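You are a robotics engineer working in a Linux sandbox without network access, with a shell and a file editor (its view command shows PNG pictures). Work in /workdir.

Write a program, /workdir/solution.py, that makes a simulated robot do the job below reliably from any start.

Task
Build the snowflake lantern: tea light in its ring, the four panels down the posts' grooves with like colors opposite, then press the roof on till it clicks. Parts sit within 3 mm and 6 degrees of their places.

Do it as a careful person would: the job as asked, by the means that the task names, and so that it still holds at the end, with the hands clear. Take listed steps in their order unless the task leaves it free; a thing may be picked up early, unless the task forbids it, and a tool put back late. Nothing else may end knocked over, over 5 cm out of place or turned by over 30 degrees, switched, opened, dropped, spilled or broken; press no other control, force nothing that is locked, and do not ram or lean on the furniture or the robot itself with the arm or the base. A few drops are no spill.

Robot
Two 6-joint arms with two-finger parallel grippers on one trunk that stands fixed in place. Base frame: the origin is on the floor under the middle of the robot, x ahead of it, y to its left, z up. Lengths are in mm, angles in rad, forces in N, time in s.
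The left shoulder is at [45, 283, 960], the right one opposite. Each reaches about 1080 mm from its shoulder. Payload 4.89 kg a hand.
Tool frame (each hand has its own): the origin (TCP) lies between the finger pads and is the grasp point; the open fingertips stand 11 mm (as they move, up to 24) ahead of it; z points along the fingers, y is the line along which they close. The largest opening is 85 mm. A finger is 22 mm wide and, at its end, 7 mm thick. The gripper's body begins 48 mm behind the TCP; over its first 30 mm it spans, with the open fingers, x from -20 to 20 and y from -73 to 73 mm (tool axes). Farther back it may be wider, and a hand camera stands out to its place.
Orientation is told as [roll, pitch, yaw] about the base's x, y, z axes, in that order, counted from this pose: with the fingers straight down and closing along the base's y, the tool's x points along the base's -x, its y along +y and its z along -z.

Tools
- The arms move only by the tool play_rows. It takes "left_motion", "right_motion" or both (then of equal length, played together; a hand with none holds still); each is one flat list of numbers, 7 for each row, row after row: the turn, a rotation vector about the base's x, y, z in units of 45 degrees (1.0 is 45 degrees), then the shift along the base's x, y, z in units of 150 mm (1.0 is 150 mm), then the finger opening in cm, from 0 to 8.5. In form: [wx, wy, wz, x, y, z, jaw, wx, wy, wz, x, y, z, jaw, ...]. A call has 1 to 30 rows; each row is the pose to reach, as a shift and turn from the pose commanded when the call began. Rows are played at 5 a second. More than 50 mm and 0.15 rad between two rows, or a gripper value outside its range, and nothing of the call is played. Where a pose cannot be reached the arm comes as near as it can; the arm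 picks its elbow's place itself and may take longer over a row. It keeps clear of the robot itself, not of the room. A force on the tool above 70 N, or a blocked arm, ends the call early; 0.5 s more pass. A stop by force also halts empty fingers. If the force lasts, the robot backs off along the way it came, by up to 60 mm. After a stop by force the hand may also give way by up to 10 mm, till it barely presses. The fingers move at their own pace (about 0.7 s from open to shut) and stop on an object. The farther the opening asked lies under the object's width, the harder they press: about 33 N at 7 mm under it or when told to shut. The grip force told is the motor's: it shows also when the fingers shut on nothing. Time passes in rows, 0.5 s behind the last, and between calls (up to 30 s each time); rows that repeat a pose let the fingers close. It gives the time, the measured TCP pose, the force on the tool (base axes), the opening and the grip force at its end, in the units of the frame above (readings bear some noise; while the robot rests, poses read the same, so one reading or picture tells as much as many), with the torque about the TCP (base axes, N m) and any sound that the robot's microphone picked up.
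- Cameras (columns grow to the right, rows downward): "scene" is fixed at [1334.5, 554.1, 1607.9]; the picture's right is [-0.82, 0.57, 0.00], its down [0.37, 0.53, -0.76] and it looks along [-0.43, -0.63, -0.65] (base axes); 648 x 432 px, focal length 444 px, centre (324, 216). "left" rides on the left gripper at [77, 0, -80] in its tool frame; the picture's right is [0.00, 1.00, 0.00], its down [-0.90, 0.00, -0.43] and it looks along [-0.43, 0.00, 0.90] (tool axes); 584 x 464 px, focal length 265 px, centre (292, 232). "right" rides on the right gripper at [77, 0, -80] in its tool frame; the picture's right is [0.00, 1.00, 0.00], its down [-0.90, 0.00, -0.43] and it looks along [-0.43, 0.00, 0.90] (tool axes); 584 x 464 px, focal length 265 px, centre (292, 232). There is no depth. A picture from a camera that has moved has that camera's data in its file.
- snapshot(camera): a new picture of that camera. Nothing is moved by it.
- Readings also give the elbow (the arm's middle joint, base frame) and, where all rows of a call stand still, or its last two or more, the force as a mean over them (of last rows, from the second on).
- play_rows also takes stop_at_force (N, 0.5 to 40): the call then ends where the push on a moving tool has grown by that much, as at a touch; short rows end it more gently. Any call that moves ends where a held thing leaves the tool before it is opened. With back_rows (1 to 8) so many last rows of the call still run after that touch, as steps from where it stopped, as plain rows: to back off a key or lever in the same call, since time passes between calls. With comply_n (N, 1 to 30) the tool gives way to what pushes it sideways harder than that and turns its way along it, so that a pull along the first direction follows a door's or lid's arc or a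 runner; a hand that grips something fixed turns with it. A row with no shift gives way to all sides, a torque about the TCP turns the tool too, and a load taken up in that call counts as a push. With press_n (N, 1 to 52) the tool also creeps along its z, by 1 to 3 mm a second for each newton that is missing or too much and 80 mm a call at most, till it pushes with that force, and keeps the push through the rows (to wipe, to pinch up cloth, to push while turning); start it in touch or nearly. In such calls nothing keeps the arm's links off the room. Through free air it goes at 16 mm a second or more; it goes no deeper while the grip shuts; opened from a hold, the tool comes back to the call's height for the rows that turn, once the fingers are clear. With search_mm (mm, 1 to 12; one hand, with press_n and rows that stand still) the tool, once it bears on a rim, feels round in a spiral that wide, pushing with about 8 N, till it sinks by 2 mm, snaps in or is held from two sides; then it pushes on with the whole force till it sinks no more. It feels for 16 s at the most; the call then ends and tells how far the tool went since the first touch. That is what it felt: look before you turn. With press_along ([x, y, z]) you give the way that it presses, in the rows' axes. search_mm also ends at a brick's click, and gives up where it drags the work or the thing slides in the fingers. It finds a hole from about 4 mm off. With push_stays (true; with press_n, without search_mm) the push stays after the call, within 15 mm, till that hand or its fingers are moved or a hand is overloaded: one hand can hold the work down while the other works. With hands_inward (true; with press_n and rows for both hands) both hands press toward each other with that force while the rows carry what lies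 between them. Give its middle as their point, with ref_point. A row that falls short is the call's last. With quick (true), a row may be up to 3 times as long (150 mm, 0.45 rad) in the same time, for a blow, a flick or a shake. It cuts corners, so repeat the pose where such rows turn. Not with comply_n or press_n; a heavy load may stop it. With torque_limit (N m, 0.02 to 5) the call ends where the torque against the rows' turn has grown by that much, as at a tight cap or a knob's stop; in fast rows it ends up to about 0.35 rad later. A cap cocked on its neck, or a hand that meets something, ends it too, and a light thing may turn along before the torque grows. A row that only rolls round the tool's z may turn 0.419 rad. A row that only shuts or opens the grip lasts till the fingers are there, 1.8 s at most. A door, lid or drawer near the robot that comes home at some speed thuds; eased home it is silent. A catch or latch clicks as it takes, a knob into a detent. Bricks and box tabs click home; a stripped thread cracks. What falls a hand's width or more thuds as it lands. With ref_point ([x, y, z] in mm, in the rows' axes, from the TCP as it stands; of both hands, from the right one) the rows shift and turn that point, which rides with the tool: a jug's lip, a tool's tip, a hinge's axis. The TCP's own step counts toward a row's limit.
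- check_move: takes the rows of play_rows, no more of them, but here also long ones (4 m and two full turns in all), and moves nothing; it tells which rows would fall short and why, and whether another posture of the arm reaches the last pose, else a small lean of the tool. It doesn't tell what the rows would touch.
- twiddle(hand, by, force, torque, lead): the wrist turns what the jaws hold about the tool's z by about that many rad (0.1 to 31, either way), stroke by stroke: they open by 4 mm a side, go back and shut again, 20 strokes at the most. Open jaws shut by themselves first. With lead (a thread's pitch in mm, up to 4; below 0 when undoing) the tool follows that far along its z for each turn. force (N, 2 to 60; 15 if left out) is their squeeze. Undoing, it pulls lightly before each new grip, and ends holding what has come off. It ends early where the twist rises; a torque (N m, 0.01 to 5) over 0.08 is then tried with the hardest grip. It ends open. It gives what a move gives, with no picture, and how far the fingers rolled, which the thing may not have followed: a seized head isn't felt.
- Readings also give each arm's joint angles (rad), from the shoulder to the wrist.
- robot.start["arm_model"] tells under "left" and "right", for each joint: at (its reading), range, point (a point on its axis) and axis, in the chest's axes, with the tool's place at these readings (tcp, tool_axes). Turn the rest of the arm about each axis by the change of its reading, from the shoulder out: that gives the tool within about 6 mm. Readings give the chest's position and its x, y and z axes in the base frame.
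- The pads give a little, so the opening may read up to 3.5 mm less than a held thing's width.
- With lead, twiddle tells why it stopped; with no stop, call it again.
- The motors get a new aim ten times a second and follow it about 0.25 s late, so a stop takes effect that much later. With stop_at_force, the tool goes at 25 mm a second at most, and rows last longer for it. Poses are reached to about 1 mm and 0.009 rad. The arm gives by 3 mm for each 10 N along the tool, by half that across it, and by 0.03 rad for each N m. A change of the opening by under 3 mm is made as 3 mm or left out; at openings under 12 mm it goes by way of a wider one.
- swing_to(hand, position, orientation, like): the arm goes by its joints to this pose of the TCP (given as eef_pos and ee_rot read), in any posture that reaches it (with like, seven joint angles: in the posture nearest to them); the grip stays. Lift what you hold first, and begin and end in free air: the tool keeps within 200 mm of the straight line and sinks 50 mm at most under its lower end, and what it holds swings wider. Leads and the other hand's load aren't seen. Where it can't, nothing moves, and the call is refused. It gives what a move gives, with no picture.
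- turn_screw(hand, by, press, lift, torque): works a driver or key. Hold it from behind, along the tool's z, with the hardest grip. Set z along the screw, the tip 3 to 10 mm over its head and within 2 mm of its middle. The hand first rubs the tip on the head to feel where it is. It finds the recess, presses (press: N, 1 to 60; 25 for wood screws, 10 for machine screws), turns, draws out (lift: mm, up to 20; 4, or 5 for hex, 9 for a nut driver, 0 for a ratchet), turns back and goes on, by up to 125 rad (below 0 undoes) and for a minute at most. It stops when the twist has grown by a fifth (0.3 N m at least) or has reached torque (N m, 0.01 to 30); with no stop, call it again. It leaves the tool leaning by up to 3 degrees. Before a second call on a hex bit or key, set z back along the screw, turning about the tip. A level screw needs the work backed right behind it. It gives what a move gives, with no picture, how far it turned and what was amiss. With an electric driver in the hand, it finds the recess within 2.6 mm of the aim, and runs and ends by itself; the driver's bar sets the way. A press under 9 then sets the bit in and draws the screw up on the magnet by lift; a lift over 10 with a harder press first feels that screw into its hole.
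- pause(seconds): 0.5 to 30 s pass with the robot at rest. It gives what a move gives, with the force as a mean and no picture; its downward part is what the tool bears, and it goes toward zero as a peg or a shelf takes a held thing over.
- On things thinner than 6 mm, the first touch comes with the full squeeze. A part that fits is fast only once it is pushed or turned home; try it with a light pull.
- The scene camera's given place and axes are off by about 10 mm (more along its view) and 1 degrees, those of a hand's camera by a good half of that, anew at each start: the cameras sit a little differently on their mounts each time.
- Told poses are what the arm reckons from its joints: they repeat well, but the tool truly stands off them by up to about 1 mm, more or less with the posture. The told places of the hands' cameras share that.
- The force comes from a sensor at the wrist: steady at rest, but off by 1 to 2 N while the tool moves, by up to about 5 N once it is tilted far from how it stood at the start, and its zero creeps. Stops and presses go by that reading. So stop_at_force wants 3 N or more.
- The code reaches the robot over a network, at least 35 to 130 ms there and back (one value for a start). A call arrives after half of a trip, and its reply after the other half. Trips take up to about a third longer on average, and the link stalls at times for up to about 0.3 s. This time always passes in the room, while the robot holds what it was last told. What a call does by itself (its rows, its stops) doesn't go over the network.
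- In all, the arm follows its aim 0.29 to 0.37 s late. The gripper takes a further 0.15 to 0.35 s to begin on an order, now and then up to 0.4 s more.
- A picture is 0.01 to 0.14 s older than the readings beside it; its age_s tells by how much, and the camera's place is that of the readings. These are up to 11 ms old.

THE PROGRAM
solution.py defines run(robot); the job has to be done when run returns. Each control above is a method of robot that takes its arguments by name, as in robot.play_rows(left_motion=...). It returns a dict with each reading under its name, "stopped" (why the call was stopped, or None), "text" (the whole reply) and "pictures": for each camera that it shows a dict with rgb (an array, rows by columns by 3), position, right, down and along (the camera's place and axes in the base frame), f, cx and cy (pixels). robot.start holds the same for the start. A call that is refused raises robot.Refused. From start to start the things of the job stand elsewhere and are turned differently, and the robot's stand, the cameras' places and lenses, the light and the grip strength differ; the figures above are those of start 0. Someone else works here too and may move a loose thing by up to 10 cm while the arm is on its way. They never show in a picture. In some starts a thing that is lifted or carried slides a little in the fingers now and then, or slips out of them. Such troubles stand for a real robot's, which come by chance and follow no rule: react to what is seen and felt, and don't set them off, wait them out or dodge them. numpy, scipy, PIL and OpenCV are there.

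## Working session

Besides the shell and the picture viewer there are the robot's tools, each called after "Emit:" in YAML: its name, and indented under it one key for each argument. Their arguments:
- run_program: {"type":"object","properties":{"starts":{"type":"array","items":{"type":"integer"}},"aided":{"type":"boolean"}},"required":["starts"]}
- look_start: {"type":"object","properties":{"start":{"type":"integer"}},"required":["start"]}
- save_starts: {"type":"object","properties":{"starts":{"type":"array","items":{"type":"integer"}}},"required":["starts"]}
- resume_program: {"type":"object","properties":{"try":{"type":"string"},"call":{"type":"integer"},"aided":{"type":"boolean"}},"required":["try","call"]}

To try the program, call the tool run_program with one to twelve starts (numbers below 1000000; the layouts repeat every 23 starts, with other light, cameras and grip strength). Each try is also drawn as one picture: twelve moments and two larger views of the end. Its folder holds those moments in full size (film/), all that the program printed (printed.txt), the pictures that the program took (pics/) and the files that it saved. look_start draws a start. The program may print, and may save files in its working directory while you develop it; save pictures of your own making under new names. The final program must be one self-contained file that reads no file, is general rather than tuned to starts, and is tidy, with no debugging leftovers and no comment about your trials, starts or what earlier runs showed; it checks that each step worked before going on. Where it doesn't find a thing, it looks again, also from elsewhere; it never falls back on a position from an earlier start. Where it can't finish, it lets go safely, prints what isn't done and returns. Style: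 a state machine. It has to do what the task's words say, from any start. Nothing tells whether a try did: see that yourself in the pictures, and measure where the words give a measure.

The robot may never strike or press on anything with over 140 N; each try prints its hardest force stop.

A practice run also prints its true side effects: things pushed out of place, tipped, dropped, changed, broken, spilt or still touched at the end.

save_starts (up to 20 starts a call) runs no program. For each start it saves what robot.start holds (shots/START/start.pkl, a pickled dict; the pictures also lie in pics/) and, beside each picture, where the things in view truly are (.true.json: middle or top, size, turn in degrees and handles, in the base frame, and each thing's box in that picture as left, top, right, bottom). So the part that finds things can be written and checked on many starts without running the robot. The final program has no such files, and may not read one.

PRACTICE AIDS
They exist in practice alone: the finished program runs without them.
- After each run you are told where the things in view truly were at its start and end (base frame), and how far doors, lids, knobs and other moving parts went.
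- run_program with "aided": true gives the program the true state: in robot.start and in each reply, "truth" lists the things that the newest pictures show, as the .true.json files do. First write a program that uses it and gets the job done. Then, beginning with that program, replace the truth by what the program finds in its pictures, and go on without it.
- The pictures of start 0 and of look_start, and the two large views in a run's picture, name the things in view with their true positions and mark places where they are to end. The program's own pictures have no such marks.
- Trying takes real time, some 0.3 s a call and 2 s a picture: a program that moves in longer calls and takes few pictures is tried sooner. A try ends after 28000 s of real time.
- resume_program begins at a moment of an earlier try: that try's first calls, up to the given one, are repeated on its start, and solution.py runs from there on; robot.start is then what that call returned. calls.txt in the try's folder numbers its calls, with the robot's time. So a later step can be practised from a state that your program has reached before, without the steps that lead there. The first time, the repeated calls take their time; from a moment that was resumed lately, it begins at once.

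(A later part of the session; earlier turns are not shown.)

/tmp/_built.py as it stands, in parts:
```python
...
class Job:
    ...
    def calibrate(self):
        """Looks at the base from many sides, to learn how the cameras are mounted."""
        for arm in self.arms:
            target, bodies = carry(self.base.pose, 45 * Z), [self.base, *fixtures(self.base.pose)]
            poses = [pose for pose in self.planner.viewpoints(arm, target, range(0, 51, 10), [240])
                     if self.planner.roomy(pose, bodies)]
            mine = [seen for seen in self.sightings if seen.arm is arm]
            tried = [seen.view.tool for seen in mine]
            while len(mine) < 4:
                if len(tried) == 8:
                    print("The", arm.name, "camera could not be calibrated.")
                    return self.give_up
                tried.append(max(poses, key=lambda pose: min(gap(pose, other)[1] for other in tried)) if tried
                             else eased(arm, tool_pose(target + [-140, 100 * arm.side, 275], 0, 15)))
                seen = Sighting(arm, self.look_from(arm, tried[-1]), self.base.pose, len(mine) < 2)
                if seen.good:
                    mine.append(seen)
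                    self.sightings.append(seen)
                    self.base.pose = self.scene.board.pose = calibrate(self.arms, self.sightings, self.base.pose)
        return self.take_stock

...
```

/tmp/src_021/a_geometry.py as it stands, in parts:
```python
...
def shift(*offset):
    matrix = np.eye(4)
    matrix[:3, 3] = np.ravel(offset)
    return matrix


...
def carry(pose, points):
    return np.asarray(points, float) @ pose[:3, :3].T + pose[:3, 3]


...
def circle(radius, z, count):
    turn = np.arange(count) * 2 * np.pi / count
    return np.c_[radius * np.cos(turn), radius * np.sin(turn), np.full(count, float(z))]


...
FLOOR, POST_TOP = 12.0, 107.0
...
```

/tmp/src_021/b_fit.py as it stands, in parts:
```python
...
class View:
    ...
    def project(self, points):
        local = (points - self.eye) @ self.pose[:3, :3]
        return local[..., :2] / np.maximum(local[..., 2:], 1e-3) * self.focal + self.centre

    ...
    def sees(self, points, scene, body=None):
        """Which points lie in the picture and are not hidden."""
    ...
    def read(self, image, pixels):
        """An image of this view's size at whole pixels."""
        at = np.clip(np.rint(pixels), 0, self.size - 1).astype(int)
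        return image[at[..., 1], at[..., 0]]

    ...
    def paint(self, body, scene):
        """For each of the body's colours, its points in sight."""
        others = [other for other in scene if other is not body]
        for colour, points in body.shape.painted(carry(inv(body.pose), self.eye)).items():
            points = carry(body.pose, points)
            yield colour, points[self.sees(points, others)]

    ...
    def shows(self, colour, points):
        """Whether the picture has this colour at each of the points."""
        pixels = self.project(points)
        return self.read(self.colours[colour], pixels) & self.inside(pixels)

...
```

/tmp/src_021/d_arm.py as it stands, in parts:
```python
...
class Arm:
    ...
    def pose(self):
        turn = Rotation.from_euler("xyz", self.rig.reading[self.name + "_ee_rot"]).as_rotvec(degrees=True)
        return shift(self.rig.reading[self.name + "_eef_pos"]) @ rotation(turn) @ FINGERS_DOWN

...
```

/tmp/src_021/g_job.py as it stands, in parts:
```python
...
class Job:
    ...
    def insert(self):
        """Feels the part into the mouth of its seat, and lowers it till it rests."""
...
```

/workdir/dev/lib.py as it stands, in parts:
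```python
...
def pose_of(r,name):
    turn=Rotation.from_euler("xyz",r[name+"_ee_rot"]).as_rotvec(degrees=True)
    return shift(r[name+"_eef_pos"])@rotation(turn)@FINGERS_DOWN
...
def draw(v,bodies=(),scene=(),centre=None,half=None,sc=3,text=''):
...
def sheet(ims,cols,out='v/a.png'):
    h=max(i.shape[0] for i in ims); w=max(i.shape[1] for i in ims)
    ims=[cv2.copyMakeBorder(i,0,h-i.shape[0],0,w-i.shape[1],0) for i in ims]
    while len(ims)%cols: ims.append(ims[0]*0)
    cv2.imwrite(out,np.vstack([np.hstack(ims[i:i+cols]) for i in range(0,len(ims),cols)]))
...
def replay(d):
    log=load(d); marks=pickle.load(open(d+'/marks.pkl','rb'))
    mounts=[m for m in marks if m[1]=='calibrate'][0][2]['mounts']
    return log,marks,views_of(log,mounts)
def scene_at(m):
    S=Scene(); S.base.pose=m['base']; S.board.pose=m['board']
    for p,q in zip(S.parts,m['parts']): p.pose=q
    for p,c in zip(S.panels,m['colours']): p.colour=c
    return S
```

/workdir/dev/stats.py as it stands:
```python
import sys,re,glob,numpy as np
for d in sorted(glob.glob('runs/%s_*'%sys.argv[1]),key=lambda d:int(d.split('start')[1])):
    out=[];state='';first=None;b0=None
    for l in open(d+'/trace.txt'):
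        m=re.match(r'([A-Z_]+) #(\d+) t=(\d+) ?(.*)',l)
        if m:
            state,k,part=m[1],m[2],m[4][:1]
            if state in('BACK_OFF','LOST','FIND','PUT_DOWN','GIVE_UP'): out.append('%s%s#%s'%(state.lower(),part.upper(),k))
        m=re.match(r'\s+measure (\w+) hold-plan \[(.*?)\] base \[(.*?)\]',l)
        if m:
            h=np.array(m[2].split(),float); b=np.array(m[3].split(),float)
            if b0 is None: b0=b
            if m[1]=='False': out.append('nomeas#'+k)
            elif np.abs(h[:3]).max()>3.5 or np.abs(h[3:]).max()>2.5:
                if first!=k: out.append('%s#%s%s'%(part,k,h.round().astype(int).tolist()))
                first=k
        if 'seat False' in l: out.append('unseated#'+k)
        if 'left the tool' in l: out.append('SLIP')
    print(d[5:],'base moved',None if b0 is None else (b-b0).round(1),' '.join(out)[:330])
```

Emit:
run_program:
  starts: [143,144,145,146,147,148,149,150,151,152,153,154]

```text
start 143: the program ran to its end; ended at 431 s after 229 calls; force stops 0; side effects: none; picture: runs/021_start143/film.png
truly, at the start (base frame, mm): battery tea light middle [727.0, -14.0, 822.0], turned 158.0 degrees; red lantern panel middle [794.0, 222.0, 856.0], turned -90.0 degrees; green lantern panel middle [882.0, 222.0, 856.0], turned -90.0 degrees; red lantern panel middle [882.0, 114.0, 856.0], turned -90.0 degrees; green lantern panel middle [794.0, 114.0, 856.0], turned -90.0 degrees; lantern roof middle [881.0, -269.0, 837.0], turned 24.0 degrees
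truly, at the end (base frame, mm): red lantern panel middle [879.0, 0.0, 868.0], turned -90.0 degrees; green lantern panel middle [839.0, 41.0, 868.0], turned 180.0 degrees; red lantern panel middle [797.0, 0.0, 868.0], turned -90.0 degrees; green lantern panel middle [838.0, -41.0, 868.0], turned -180.0 degrees; lantern roof middle [838.0, 0.0, 938.0], turned 90.0 degrees
The lantern is built.
t=431 calls=230 {'find': 3, 'approach': 8, 'lost': 1, 'pick_up': 1}

start 144: the program ran to its end; ended at 347 s after 177 calls; force stops 0; side effects: none; picture: runs/021_start144/film.png
truly, at the start (base frame, mm): battery tea light middle [702.0, -113.0, 826.0], turned -110.0 degrees; red lantern panel middle [744.0, 222.0, 856.0], turned -90.0 degrees; green lantern panel middle [832.0, 222.0, 856.0], turned -90.0 degrees; red lantern panel middle [832.0, 114.0, 856.0], turned -90.0 degrees; green lantern panel middle [744.0, 114.0, 856.0], turned -90.0 degrees; lantern roof middle [766.0, -273.0, 837.0], turned 69.0 degrees; lantern base middle [788.0, 0.0, 862.0], turned -90.0 degrees
truly, at the end (base frame, mm): red lantern panel middle [829.0, 0.0, 868.0], turned 90.0 degrees; green lantern panel middle [788.0, 41.0, 868.0], turned 0.0 degrees; red lantern panel middle [747.0, 0.0, 868.0], turned 90.0 degrees; green lantern panel middle [788.0, -41.0, 868.0], turned 0.0 degrees; lantern roof middle [788.0, 0.0, 938.0], turned 90.0 degrees
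The lantern is built.
t=347 calls=178 {'approach': 6}

start 145: the program ran to its end; ended at 357 s after 185 calls; force stops 0; side effects: none; picture: runs/021_start145/film.png
truly, at the start (base frame, mm): battery tea light middle [726.0, -168.0, 822.0], turned 151.0 degrees; red lantern panel middle [794.0, 222.0, 856.0], turned -90.0 degrees; green lantern panel middle [882.0, 222.0, 856.0], turned -90.0 degrees; red lantern panel middle [882.0, 114.0, 856.0], turned -90.0 degrees; green lantern panel middle [794.0, 114.0, 856.0], turned -90.0 degrees; lantern roof middle [928.0, -179.0, 837.0], turned 70.0 degrees; lantern base middle [838.0, 0.0, 862.0], turned -90.0 degrees
truly, at the end (base frame, mm): red lantern panel middle [879.0, -1.0, 868.0], turned -90.0 degrees; green lantern panel middle [838.0, 41.0, 868.0], turned 0.0 degrees; red lantern panel middle [797.0, 0.0, 868.0], turned 90.0 degrees; green lantern panel middle [838.0, -41.0, 868.0], turned -180.0 degrees; lantern roof middle [838.0, 0.0, 938.0], turned 90.0 degrees
The lantern is built.
t=357 calls=186 {'approach': 6}

start 146: the program ran to its end; ended at 380 s after 223 calls; force stops 0; side effects: none; picture: runs/021_start146/film.png
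truly, at the start (base frame, mm): battery tea light middle [750.0, -209.0, 826.0], turned 58.0 degrees; red lantern panel middle [794.0, 172.0, 856.0], turned -90.0 degrees; green lantern panel middle [882.0, 172.0, 856.0], turned -90.0 degrees; red lantern panel middle [882.0, 64.0, 856.0], turned -90.0 degrees; green lantern panel middle [794.0, 64.0, 856.0], turned -90.0 degrees; lantern roof middle [874.0, -198.0, 837.0], turned 14.0 degrees; lantern base middle [838.0, -50.0, 862.0], turned -90.0 degrees
truly, at the end (base frame, mm): red lantern panel middle [879.0, -50.0, 868.0], turned -90.0 degrees; green lantern panel middle [839.0, -9.0, 868.0], turned 180.0 degrees; red lantern panel middle [797.0, -50.0, 868.0], turned -90.0 degrees; green lantern panel middle [839.0, -91.0, 868.0], turned 0.0 degrees; lantern roof middle [838.0, -50.0, 938.0], turned 0.0 degrees
The lantern is built.
t=380 calls=224 {'approach': 6}

start 147: the program ran to its end; ended at 361 s after 187 calls; force stops 0; side effects: none; picture: runs/021_start147/film.png
truly, at the start (base frame, mm): battery tea light middle [732.0, -21.0, 823.0], turned -21.0 degrees; red lantern panel middle [794.0, 72.0, 856.0], turned -90.0 degrees; green lantern panel middle [882.0, 72.0, 856.0], turned -90.0 degrees; red lantern panel middle [882.0, -36.0, 856.0], turned -90.0 degrees; green lantern panel middle [794.0, -36.0, 856.0], turned -90.0 degrees; lantern roof middle [866.0, -440.0, 836.0], turned -14.0 degrees; lantern base middle [838.0, -150.0, 862.0], turned -90.0 degrees
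truly, at the end (base frame, mm): red lantern panel middle [796.0, -151.0, 868.0], turned -90.0 degrees; green lantern panel middle [837.0, -109.0, 868.0], turned 0.0 degrees; red lantern panel middle [878.0, -150.0, 868.0], turned -90.0 degrees; lantern roof middle [837.0, -150.0, 938.0], turned 0.0 degrees
The lantern is built.
t=361 calls=188 {'approach': 6}

start 148: the program ran to its end; ended at 352 s after 189 calls; force stops 0; side effects: none; picture: runs/021_start148/film.png
truly, at the start (base frame, mm): battery tea light middle [680.0, 47.0, 823.0], turned 176.0 degrees; red lantern panel middle [744.0, 172.0, 856.0], turned -90.0 degrees; green lantern panel middle [832.0, 172.0, 856.0], turned -90.0 degrees; red lantern panel middle [832.0, 64.0, 856.0], turned -90.0 degrees; green lantern panel middle [744.0, 64.0, 856.0], turned -90.0 degrees; lantern roof middle [733.0, -267.0, 837.0], turned -102.0 degrees; lantern base middle [788.0, -50.0, 862.0], turned -90.0 degrees; teal sparkle pen middle [927.0, -415.0, 806.0], turned 92.0 degrees; lantern project board middle [788.0, -50.0, 812.0], turned -90.0 degrees; silver sparkle pen middle [964.0, -418.0, 806.0], turned 95.0 degrees; teal pen cap middle [929.0, -470.0, 806.0], turned 92.0 degrees; gold sparkle pen middle [1001.0, -422.0, 806.0], turned 98.0 degrees; silver pen cap middle [969.0, -474.0, 806.0], turned 95.0 degrees
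truly, at the end (base frame, mm): green lantern panel middle [788.0, -9.0, 868.0], turned 0.0 degrees; red lantern panel middle [747.0, -50.0, 868.0], turned -90.0 degrees; green lantern panel middle [789.0, -91.0, 868.0], turned 0.0 degrees; lantern roof middle [788.0, -50.0, 938.0], turned -90.0 degrees
The lantern is built.
t=352 calls=190 {'approach': 6}

start 149: the program ran to its end; ended at 374 s after 195 calls; force stops 0; side effects: none; picture: runs/021_start149/film.png
truly, at the start (base frame, mm): battery tea light middle [926.0, 109.0, 826.0], turned 70.0 degrees; red lantern panel middle [794.0, 272.0, 856.0], turned -90.0 degrees; green lantern panel middle [882.0, 272.0, 856.0], turned -90.0 degrees; red lantern panel middle [882.0, 164.0, 856.0], turned -90.0 degrees; green lantern panel middle [794.0, 164.0, 856.0], turned -90.0 degrees; lantern roof middle [866.0, -100.0, 837.0], turned 93.0 degrees
truly, at the end (base frame, mm): green lantern panel middle [838.0, 9.0, 868.0], turned 0.0 degrees; red lantern panel middle [797.0, 50.0, 868.0], turned -90.0 degrees; green lantern panel middle [838.0, 91.0, 868.0], turned 0.0 degrees; lantern roof middle [838.0, 50.0, 938.0], turned 90.0 degrees
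The lantern is built.
t=374 calls=196 {'approach': 6}

start 150: the program ran to its end; ended at 392 s after 211 calls; force stops 0; side effects: none; picture: runs/021_start150/film.png
truly, at the start (base frame, mm): battery tea light middle [861.0, -210.0, 826.0], turned -49.0 degrees; red lantern panel middle [744.0, 122.0, 856.0], turned -90.0 degrees; green lantern panel middle [832.0, 122.0, 856.0], turned -90.0 degrees; red lantern panel middle [832.0, 14.0, 856.0], turned -90.0 degrees; green lantern panel middle [744.0, 14.0, 856.0], turned -90.0 degrees; lantern roof middle [776.0, -393.0, 836.0], turned 135.0 degrees; lantern base middle [788.0, -100.0, 862.0], turned -90.0 degrees
truly, at the end (base frame, mm): red lantern panel middle [788.0, -141.0, 868.0], turned 180.0 degrees; green lantern panel middle [747.0, -100.0, 868.0], turned -90.0 degrees; red lantern panel middle [788.0, -59.0, 868.0], turned -180.0 degrees; green lantern panel middle [829.0, -100.0, 868.0], turned 90.0 degrees; lantern roof middle [788.0, -100.0, 938.0], turned -180.0 degrees
The lantern is built.
t=392 calls=212 {'find': 1, 'approach': 6, 'back_off': 2}

start 151: the program ran to its end; ended at 348 s after 177 calls; force stops 0; side effects: none; picture: runs/021_start151/film.png
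truly, at the start (base frame, mm): battery tea light middle [913.0, -275.0, 826.0], turned 21.0 degrees; red lantern panel middle [794.0, 122.0, 856.0], turned -90.0 degrees; green lantern panel middle [882.0, 122.0, 856.0], turned -90.0 degrees; red lantern panel middle [882.0, 14.0, 856.0], turned -90.0 degrees; green lantern panel middle [794.0, 14.0, 856.0], turned -90.0 degrees; lantern roof middle [805.0, -387.0, 837.0], turned -88.0 degrees; lantern base middle [838.0, -100.0, 862.0], turned -90.0 degrees; lantern project board middle [838.0, -100.0, 812.0], turned -90.0 degrees
truly, at the end (base frame, mm): red lantern panel middle [797.0, -101.0, 868.0], turned 90.0 degrees; green lantern panel middle [838.0, -59.0, 868.0], turned 0.0 degrees; green lantern panel middle [838.0, -141.0, 868.0], turned 0.0 degrees; lantern roof middle [838.0, -100.0, 938.0], turned -90.0 degrees
The lantern is built.
t=348 calls=178 {'approach': 6}

start 152: the program ran to its end; ended at 348 s after 191 calls; force stops 0; side effects: none; picture: runs/021_start152/film.png
truly, at the start (base frame, mm): battery tea light middle [731.0, -257.0, 823.0], turned 92.0 degrees; red lantern panel middle [794.0, 72.0, 856.0], turned -90.0 degrees; green lantern panel middle [882.0, 72.0, 856.0], turned -90.0 degrees; red lantern panel middle [882.0, -36.0, 856.0], turned -90.0 degrees; green lantern panel middle [794.0, -36.0, 856.0], turned -90.0 degrees; lantern roof middle [917.0, -349.0, 837.0], turned 48.0 degrees; lantern base middle [838.0, -150.0, 862.0], turned -90.0 degrees; teal sparkle pen middle [977.0, -515.0, 806.0], turned 92.0 degrees; lantern project board middle [838.0, -150.0, 812.0], turned -90.0 degrees; teal pen cap middle [979.0, -570.0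, 806.0], turned 92.0 degrees; silver sparkle pen middle [1014.0, -518.0, 806.0], turned 95.0 degrees
truly, at the end (base frame, mm): red lantern panel middle [797.0, -151.0, 868.0], turned -90.0 degrees; green lantern panel middle [838.0, -109.0, 868.0], turned 0.0 degrees; lantern roof middle [838.0, -150.0, 938.0], turned 90.0 degrees
The lantern is built.
t=348 calls=192 {'approach': 6}

start 153: the program ran to its end; ended at 346 s after 183 calls; force stops 0; side effects: none; picture: runs/021_start153/film.png
truly, at the start (base frame, mm): battery tea light middle [722.0, -112.0, 821.0], turned 37.0 degrees; red lantern panel middle [794.0, 222.0, 856.0], turned -90.0 degrees; green lantern panel middle [882.0, 222.0, 856.0], turned -90.0 degrees; red lantern panel middle [882.0, 114.0, 856.0], turned -90.0 degrees; green lantern panel middle [794.0, 114.0, 856.0], turned -90.0 degrees; lantern roof middle [899.0, -205.0, 837.0], turned -125.0 degrees
truly, at the end (base frame, mm): red lantern panel middle [879.0, -1.0, 868.0], turned -90.0 degrees; green lantern panel middle [838.0, 41.0, 868.0], turned 0.0 degrees; red lantern panel middle [797.0, 0.0, 868.0], turned -90.0 degrees; green lantern panel middle [838.0, -41.0, 868.0], turned 180.0 degrees; lantern roof middle [838.0, 0.0, 938.0], turned -90.0 degrees
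The lantern is built.
t=346 calls=184 {'approach': 6}

start 154: the program ran to its end; ended at 396 s after 221 calls; force stops 0; side effects: none; picture: runs/021_start154/film.png
truly, at the start (base frame, mm): battery tea light middle [830.0, 113.0, 826.0], turned 131.0 degrees; red lantern panel middle [694.0, 272.0, 856.0], turned -90.0 degrees; green lantern panel middle [782.0, 272.0, 856.0], turned -90.0 degrees; red lantern panel middle [782.0, 164.0, 856.0], turned -90.0 degrees; green lantern panel middle [694.0, 164.0, 856.0], turned -90.0 degrees; lantern roof middle [830.0, -127.0, 837.0], turned 24.0 degrees; lantern base middle [738.0, 50.0, 862.0], turned -90.0 degrees; lantern project board middle [738.0, 50.0, 812.0], turned -90.0 degrees
truly, at the end (base frame, mm): green lantern panel middle [738.0, 9.0, 868.0], turned -180.0 degrees; red lantern panel middle [697.0, 50.0, 868.0], turned -90.0 degrees; green lantern panel middle [738.0, 91.0, 868.0], turned 180.0 degrees; lantern roof middle [738.0, 50.0, 938.0], turned 0.0 degrees
The lantern is built.
t=396 calls=222 {'approach': 6}
```

```bash
cd /workdir; python3 dev/stats.py 021; grep -n -B14 -A3 BACK_OFF runs/021_start150/trace.txt | cut -c1-170; sed -n '/^LOST/,/^TRANSPORT/p' runs/021_start143/trace.txt | grep -v "conf.*False" | cut -c1-170
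```

```text
021_start143 base moved [-0.8 -0.2 -0. ] findT#21 unseated#47 findT#53 r#69[0, 0, -13, 0, 0, 0] SLIP lostG#129 findG#132
021_start144 base moved [-0.1 -0.3 -0. ] 
021_start145 base moved [ 0.2 -0.7  0.1] 
021_start146 base moved [ 0.2 -0.1  0. ] 
021_start147 base moved [-1.  -0.3  0.2] 
021_start148 base moved [ 0.3  0.2 -0.1] 
021_start149 base moved [ 0.  -1.  -0.3] 
021_start150 base moved [-0.4  0.9  0.1] nomeas#29 back_offT#31 nomeas#32 back_offT#34 unseated#52 findT#58
021_start151 base moved [ 0.2 -0.4 -0.2] 
021_start152 base moved [0.2 0.2 0.2] 
021_start153 base moved [-0.1 -0.3 -0.1] 
021_start154 base moved [-0.3  0.2 -0.1] r#66[1, 0, -24, 0, 0, 0] r#160[0, 0, -4, 0, 0, 0] r#198[0, -1, -1, 0, 0, 4]
13-   [('tea light', (array([ 861., -210.,  833.]), 0)), ('green panel', (array([744.,  15., 857.]), 2)), ('red panel', (array([832.,  15., 857.]), 2)), ('red panel', (ar
14-CHOOSE #19 t=44 
15-APPROACH #19 t=44 tea light
16-      conf tea light True 0.98/87 {'yellow': 1.0, 'cream': 0.67}
17-   plan right c0.3 lean0 z28 final [0. 0.] ('tea light', (array([ 861., -209.,  833.]), 0))
18-GRASP #21 t=51 tea light
19-   width 36.9 force [-0.4 -0.2  0.8]
20-TRANSPORT #25 t=58 tea light
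21-WATCH #28 t=62 tea light
22-   eye [ -0.1 265.6 157.1] w 36.9
23-ALIGN #29 t=67 tea light
24-      base True 0.86/717
25-      conf tea light False 0.92/62 0.69/48 {'yellow': 1.0, 'cream': 0.42}
26-   measure False hold-plan [ 0.2  0.  -0.   0.1  0.2 -0.1] base [788.  -99.5  -0.1]
27:BACK_OFF #31 t=67 tea light
28-ALIGN #32 t=68 tea light
29-      base True 0.86/715
30-      conf tea light False 0.92/61 0.75/48 {'yellow': 1.0, 'cream': 0.42}
31-   measure False hold-plan [ 0.2  0.  -0.   0.1  0.2 -0.1] base [788.1 -99.5  -0.1]
32:BACK_OFF #34 t=68 tea light
33-WATCH #36 t=71 tea light
34-   eye [-203.1  201.5  109.3] w 36.9
35-ALIGN #38 t=79 tea light
LOST #129 t=246 green panel
CHOOSE #132 t=254 green panel
FIND #132 t=254 green panel
      conf green panel True 1.00/44 {'pale': 1.0, 'panel': 1.0}
      conf green panel True 0.86/96 {'pale': 0.87, 'panel': 0.97}
   ('green panel', (array([933., 216., 823.]), 84)) 
INSPECT #134 t=256 green panel
      conf green panel True 0.97/96 0.93/96 {'pale': 1.0, 'panel': 1.0}
   ('green panel', (array([941., 215., 820.]), 83)) 
CHOOSE #138 t=265 green panel
APPROACH #138 t=265 green panel
      conf green panel True 0.97/96 {'pale': 1.0, 'panel': 1.0}
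   plan left c1.5 lean80 z49 rest None ('green panel', (array([940., 215., 821.]), 83))
PICK_UP #140 t=269 green panel
   width 76.0 force [ 0.4 -0.5  0.2]
HOLD_OUT #144 t=276 green panel
   width 76.0 force [ 1.8 -2.1  2.1]
TAKE_OVER #147 t=283 green panel
      conf green panel True 1.00/80 0.79/33 {'pale': 1.0, 'panel': 1.0}
   width 2.0 force [2.1 1.4 1.1]
TRANSPORT #158 t=303 green panel
```

```bash
cd /workdir; sed -n '/^RELEASE #52/,/^APPROACH/p' runs/021_start150/trace.txt | cut -c1-170;  sed -n '/^TAKE_STOCK/,/^APPROACH.*panel/p' runs/021_start143/trace.txt | cut -c1-170 | tail -48; cat dev/pics.py
```

```text
RELEASE #52 t=97 tea light
      base True 0.88/579
      conf tea light False 0.81/52 0.91/86 {'yellow': 1.0, 'cream': 0.31}
   seat False None
CHOOSE #58 t=107 tea light
FIND #58 t=107 tea light
      conf tea light True 1.00/24 {'yellow': 1.0}
      conf tea light False 0.44/64 {'yellow': 1.0, 'cream': 0.92}
      conf tea light False 1.00/54 {'yellow': 1.0, 'cream': 0.25}
      conf tea light False 0.26/86 {'yellow': 0.75, 'cream': 0.92}
      conf tea light False 0.36/76 {'yellow': 0.0, 'cream': 1.0}
      conf tea light False 0.32/77 {'yellow': 1.0, 'cream': 1.0}
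      conf tea light False 0.37/81 {'yellow': 0.0, 'cream': 1.0}
      conf tea light False 0.29/65 {'yellow': 0.0, 'cream': 1.0}
      conf tea light True 0.89/62 {'yellow': 1.0, 'cream': 0.92}
   ('tea light', (array([ 788., -106.,  835.]), 2)) 
INSPECT #65 t=125 tea light
      base True 0.87/806
      conf tea light True 0.84/89 0.87/78 {'yellow': 1.0, 'cream': 0.54}
   ('tea light', (array([ 788., -100.,  844.]), 1)) seated
CHOOSE #70 t=136 tea light
APPROACH #70 t=136 green panel
APPROACH #19 t=42 tea light
      conf tea light False 0.89/89 {'yellow': 1.0, 'cream': 0.5}
   plan right c1.7 lean5 z28 final [0. 0.] ('tea light', None)
CHOOSE #21 t=48 tea light
FIND #21 t=48 tea light
      conf tea light True 0.98/54 {'yellow': 1.0, 'cream': 1.0}
   ('tea light', (array([727., -16., 821.]), 6)) 
INSPECT #24 t=56 tea light
      base True 0.95/743
      conf tea light True 0.97/89 0.78/79 {'yellow': 1.0, 'cream': 1.0}
   ('tea light', (array([725., -14., 828.]), 18)) 
CHOOSE #28 t=63 tea light
APPROACH #28 t=63 tea light
      conf tea light False 0.91/89 {'yellow': 1.0, 'cream': 0.5}
   plan right c1.7 lean5 z28 final [0. 0.] ('tea light', (array([725., -14., 828.]), 18))
GRASP #31 t=72 tea light
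   width 36.4 force [1.4 0.9 1.2]
TRANSPORT #35 t=79 tea light
WATCH #38 t=84 tea light
   eye [ -0.6 265.9 157. ] w 36.4
ALIGN #39 t=88 tea light
      base True 0.86/746
      conf tea light True 0.98/58 0.83/48 {'yellow': 1.0, 'cream': 0.62}
   measure True hold-plan [ 0.2  0.6  0.3  1.   0.1 -0.1] base [838.4   0.3   0. ]
   steer True #42 off 0.10 [ 0.   0.1 98.4 -0.   0.1  0. ]
   steer True #43 off 0.11 [ 0.1  0.1 10.3 -0.   0.1  0. ]
      base True 0.86/527
      conf tea light True 0.88/58 0.98/42 {'yellow': 1.0, 'cream': 0.54}
   measure True hold-plan [ 0.2  0.3  0.1  0.7  0.2 -0.1] base [838.4   0.2   0.1]
INSERT #45 t=94 tea light
   lower -1.0 False h=0.8 [ 0.4 -0.6  4.2]
   lower 5.0 False h=0.8 [ 0.4 -0.6  4.2]
     [call 46] stopped in row 5 (right hand): the force on the tool changed by as much as was asked; the  | None
   lower -5.0 True h=0.9 [ 0.7 -0.3  1.5]
RELEASE #47 t=100 tea light
      base True 0.85/692
      conf tea light False 0.70/86 0.84/89 {'yellow': 1.0, 'cream': 0.5}
   seat False None
CHOOSE #53 t=112 tea light
FIND #53 t=112 tea light
      conf tea light True 1.00/63 {'yellow': 1.0, 'cream': 1.0}
   ('tea light', (array([837.,  -4., 837.]), 3)) 
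INSPECT #55 t=116 tea light
      base True 0.91/842
      conf tea light True 0.84/89 0.73/89 {'yellow': 1.0, 'cream': 0.96}
   ('tea light', (array([838.,  -0., 844.]), 0)) seated
CHOOSE #59 t=123 tea light
APPROACH #59 t=123 red panel
import sys; sys.path.insert(0,'dev')
from lib import *
d='runs/'+sys.argv[1]; log=load(d); ids=[int(a) for a in sys.argv[2:]]
ims=[]
for i,(n,kw,r) in enumerate(log):
    if n=='snapshot' and i in ids:
        im=r['pictures'][kw['camera']]['rgb'][...,::-1].copy(); cv2.putText(im,'%d %s'%(i,kw['camera']),(3,14),0,0.5,(0,255,255),1); ims.append(im)
sheet(ims,min(3,len(ims)))
```

```bash
cd /workdir; cat > dev/t_cream.py <<'E'
import sys; sys.path.insert(0,'dev')
from lib import *
ims=[]
for d,ids in (('021_start143',(20,30,50,51)),('021_start150',(29,30,55,56))):
    log,marks,views=replay('runs/'+d)
    for v in views:
        if v.i not in ids: continue
        m=[m for k,n,m in marks if k<=v.i][-1]; S=scene_at(m); p=S.light
        if p.pose is None or v.i>45:
            p.pose=S.base.pose@shift(12*Z) if v.i>45 else pose_of(v.reading,m['plan'][0])@m['hold']
        a=draw(v,[],S,p.centre,50,3,'%s %d'%(d[-3:],v.i))
        pts=dict(v.paint(p,S))['cream']; px=v.project(pts); c=v.project(p.centre); x0,y0=int(c[0]-50),int(c[1]-50)
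        L=np.log(cv2.GaussianBlur(v.rgb,(0,0),0.8)+8); l=v.read(L,px)
        print(d,v.i,'warm',(l[:,0]-l[:,1]),'\n   sunny',l[:,1]-l[:,2],'\n   g',l[:,1])
        for q,ok in zip(px,v.shows('cream',pts)): cv2.circle(a,tuple(((q-[x0,y0]+.5)*3).astype(int)),2,(0,255,0) if ok else (255,0,255),-1)
        ims.append(a)
sheet(ims,4)
E
python3 dev/t_cream.py
```

```text
021_start143 20 warm [ 0.07 -0.08 -0.08 -0.09 -0.09 -0.09 -0.08 -0.07 -0.06 -0.06 -0.05 -0.07] 
   sunny [0.22 0.   0.01 0.01 0.   0.01 0.01 0.02 0.05 0.07 0.06 0.04] 
   g [4.99 5.42 5.43 5.46 5.47 5.47 5.48 5.38 5.26 5.21 5.2  5.2 ]
021_start143 30 warm [ 0.02 -0.08 -0.08 -0.09 -0.09 -0.09 -0.08 -0.07 -0.06 -0.06 -0.05 -0.08] 
   sunny [0.15 0.01 0.01 0.01 0.01 0.01 0.01 0.02 0.05 0.07 0.06 0.04] 
   g [5.13 5.43 5.44 5.47 5.47 5.48 5.49 5.39 5.26 5.21 5.19 5.21]
021_start143 50 warm [-0.08 -0.1  -0.1  -0.11 -0.1  -0.1  -0.1  -0.1  -0.1  -0.09 -0.08 -0.1 ] 
   sunny [0.03 0.01 0.01 0.   0.   0.   0.   0.01 0.   0.01 0.02 0.01] 
   g [5.22 5.19 5.19 5.2  5.27 5.27 5.27 5.28 5.3  5.22 5.08 5.22]
021_start150 29 warm [ 0.16 -0.05 -0.05 -0.06 -0.09 -0.1  -0.1  -0.1  -0.08 -0.05 -0.06  0.11] 
   sunny [0.48 0.09 0.09 0.08 0.03 0.03 0.03 0.04 0.04 0.08 0.09 0.38] 
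   g [4.69 4.6  4.56 4.67 5.13 5.23 5.19 5.13 4.81 4.55 4.57 4.26]
021_start150 30 warm [] 
   sunny [] 
   g []
021_start150 55 warm [-0.07 -0.08 -0.08 -0.1  -0.09 -0.09 -0.1  -0.08 -0.09 -0.08 -0.07 -0.09] 
   sunny [0.05 0.03 0.04 0.03 0.04 0.04 0.04 0.04 0.04 0.04 0.06 0.04] 
   g [5.2  5.21 5.22 5.26 5.27 5.3  5.27 5.27 5.28 5.21 5.05 5.17]
```

View /workdir/v/a.png

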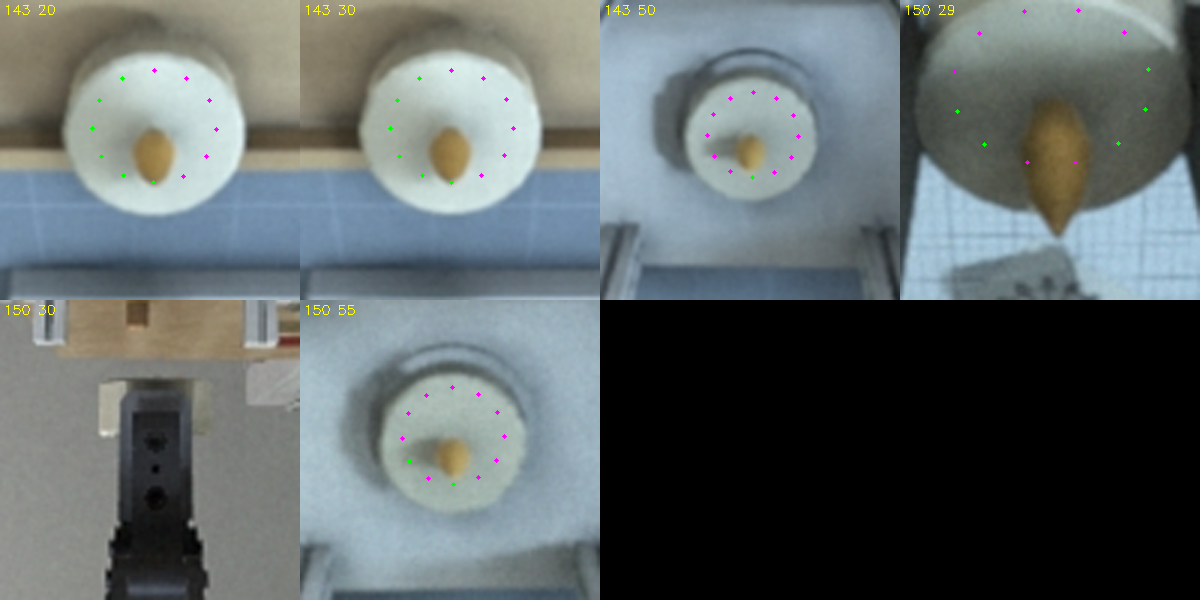

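```bash
cd /workdir; cat > dev/t_cast.py <<'E'
import sys; sys.path.insert(0,'dev')
from lib import *
rows=defaultdict(list); out=[]
for d in sorted(glob.glob('runs/014_*')+glob.glob('runs/019_*')+glob.glob('runs/02*')):
    log,marks,views=replay(d); k,_,m=[m for m in marks if m[1]=='take_stock'][0]; S=scene_at(m)
    for cam in ('left','right'):
        acc=defaultdict(list)
        for v in views:
            if v.i>=k or v.cam!=cam: continue
            L=np.log(cv2.GaussianBlur(v.rgb,(0,0),0.8)+8); f=lambda pts:(lambda l:np.c_[l[:,0]-l[:,1],l[:,1]-l[:,2],l[:,1]])(v.read(L,v.project(pts)))
            fl=carry(S.base.pose,np.vstack([circle(10,FLOOR,4),circle(30,FLOOR,8)])); fl=fl[v.sees(fl,S,S.base)]; acc['white']+=[*f(fl)]
            for p in S.parts:
                if p.pose is None: continue
                for c,pts in v.paint(p,S):
                    acc[p.name+':'+c]+=[*f(pts)]
        med={c:np.median(a,0) for c,a in acc.items() if len(a)>3}
        for c,a in med.items(): rows[c].append(np.r_[a,(a-med['white'])[:2]])
        out.append((med['white'],d[5:],cam))
for c,a in rows.items():
    a=np.array(a); print('%-20s'%c,len(a),'min',a.min(0),'max',a.max(0),'sd',a.std(0))
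for o in sorted(out,key=lambda o:o[0][0])[:6]: print(o)
E
python3 dev/t_cast.py
```

```text
white                68 min [-0.13 -0.09  5.01  0.    0.  ] max [0.01 0.05 5.18 0.   0.  ] sd [0.03 0.02 0.05 0.   0.  ]
tea light:yellow     68 min [0.1  0.36 4.31 0.2  0.41] max [0.25 0.58 5.04 0.26 0.58] sd [0.03 0.04 0.19 0.02 0.04]
tea light:cream      68 min [-0.08  0.01  4.71  0.02  0.05] max [0.06 0.16 5.29 0.06 0.15] sd [0.03 0.03 0.1  0.01 0.02]
panel:pale           68 min [-0.04  0.06  4.53  0.06  0.1 ] max [0.09 0.16 4.87 0.11 0.15] sd [0.02 0.02 0.07 0.01 0.01]
panel:panel          68 min [-0.53 -0.09  3.49 -0.5  -0.08] max [1.02 0.34 4.17 1.04 0.29] sd [0.37 0.09 0.15 0.37 0.08]
roof:yellow          68 min [0.08 0.54 4.75 0.19 0.59] max [0.23 0.68 4.95 0.23 0.64] sd [0.03 0.03 0.04 0.01 0.01]
(array([-0.13, -0.09,  5.18], dtype=float32), '021_start143', 'right')
(array([-0.12, -0.06,  5.17], dtype=float32), '021_start150', 'right')
(array([-0.1 , -0.04,  5.15], dtype=float32), '021_start153', 'right')
(array([-0.1 , -0.05,  5.05], dtype=float32), '021_start147', 'left')
(array([-0.07, -0.01,  5.04], dtype=float32), '020_start142', 'left')
(array([-0.07, -0.04,  5.07], dtype=float32), '014_start125', 'left')
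```

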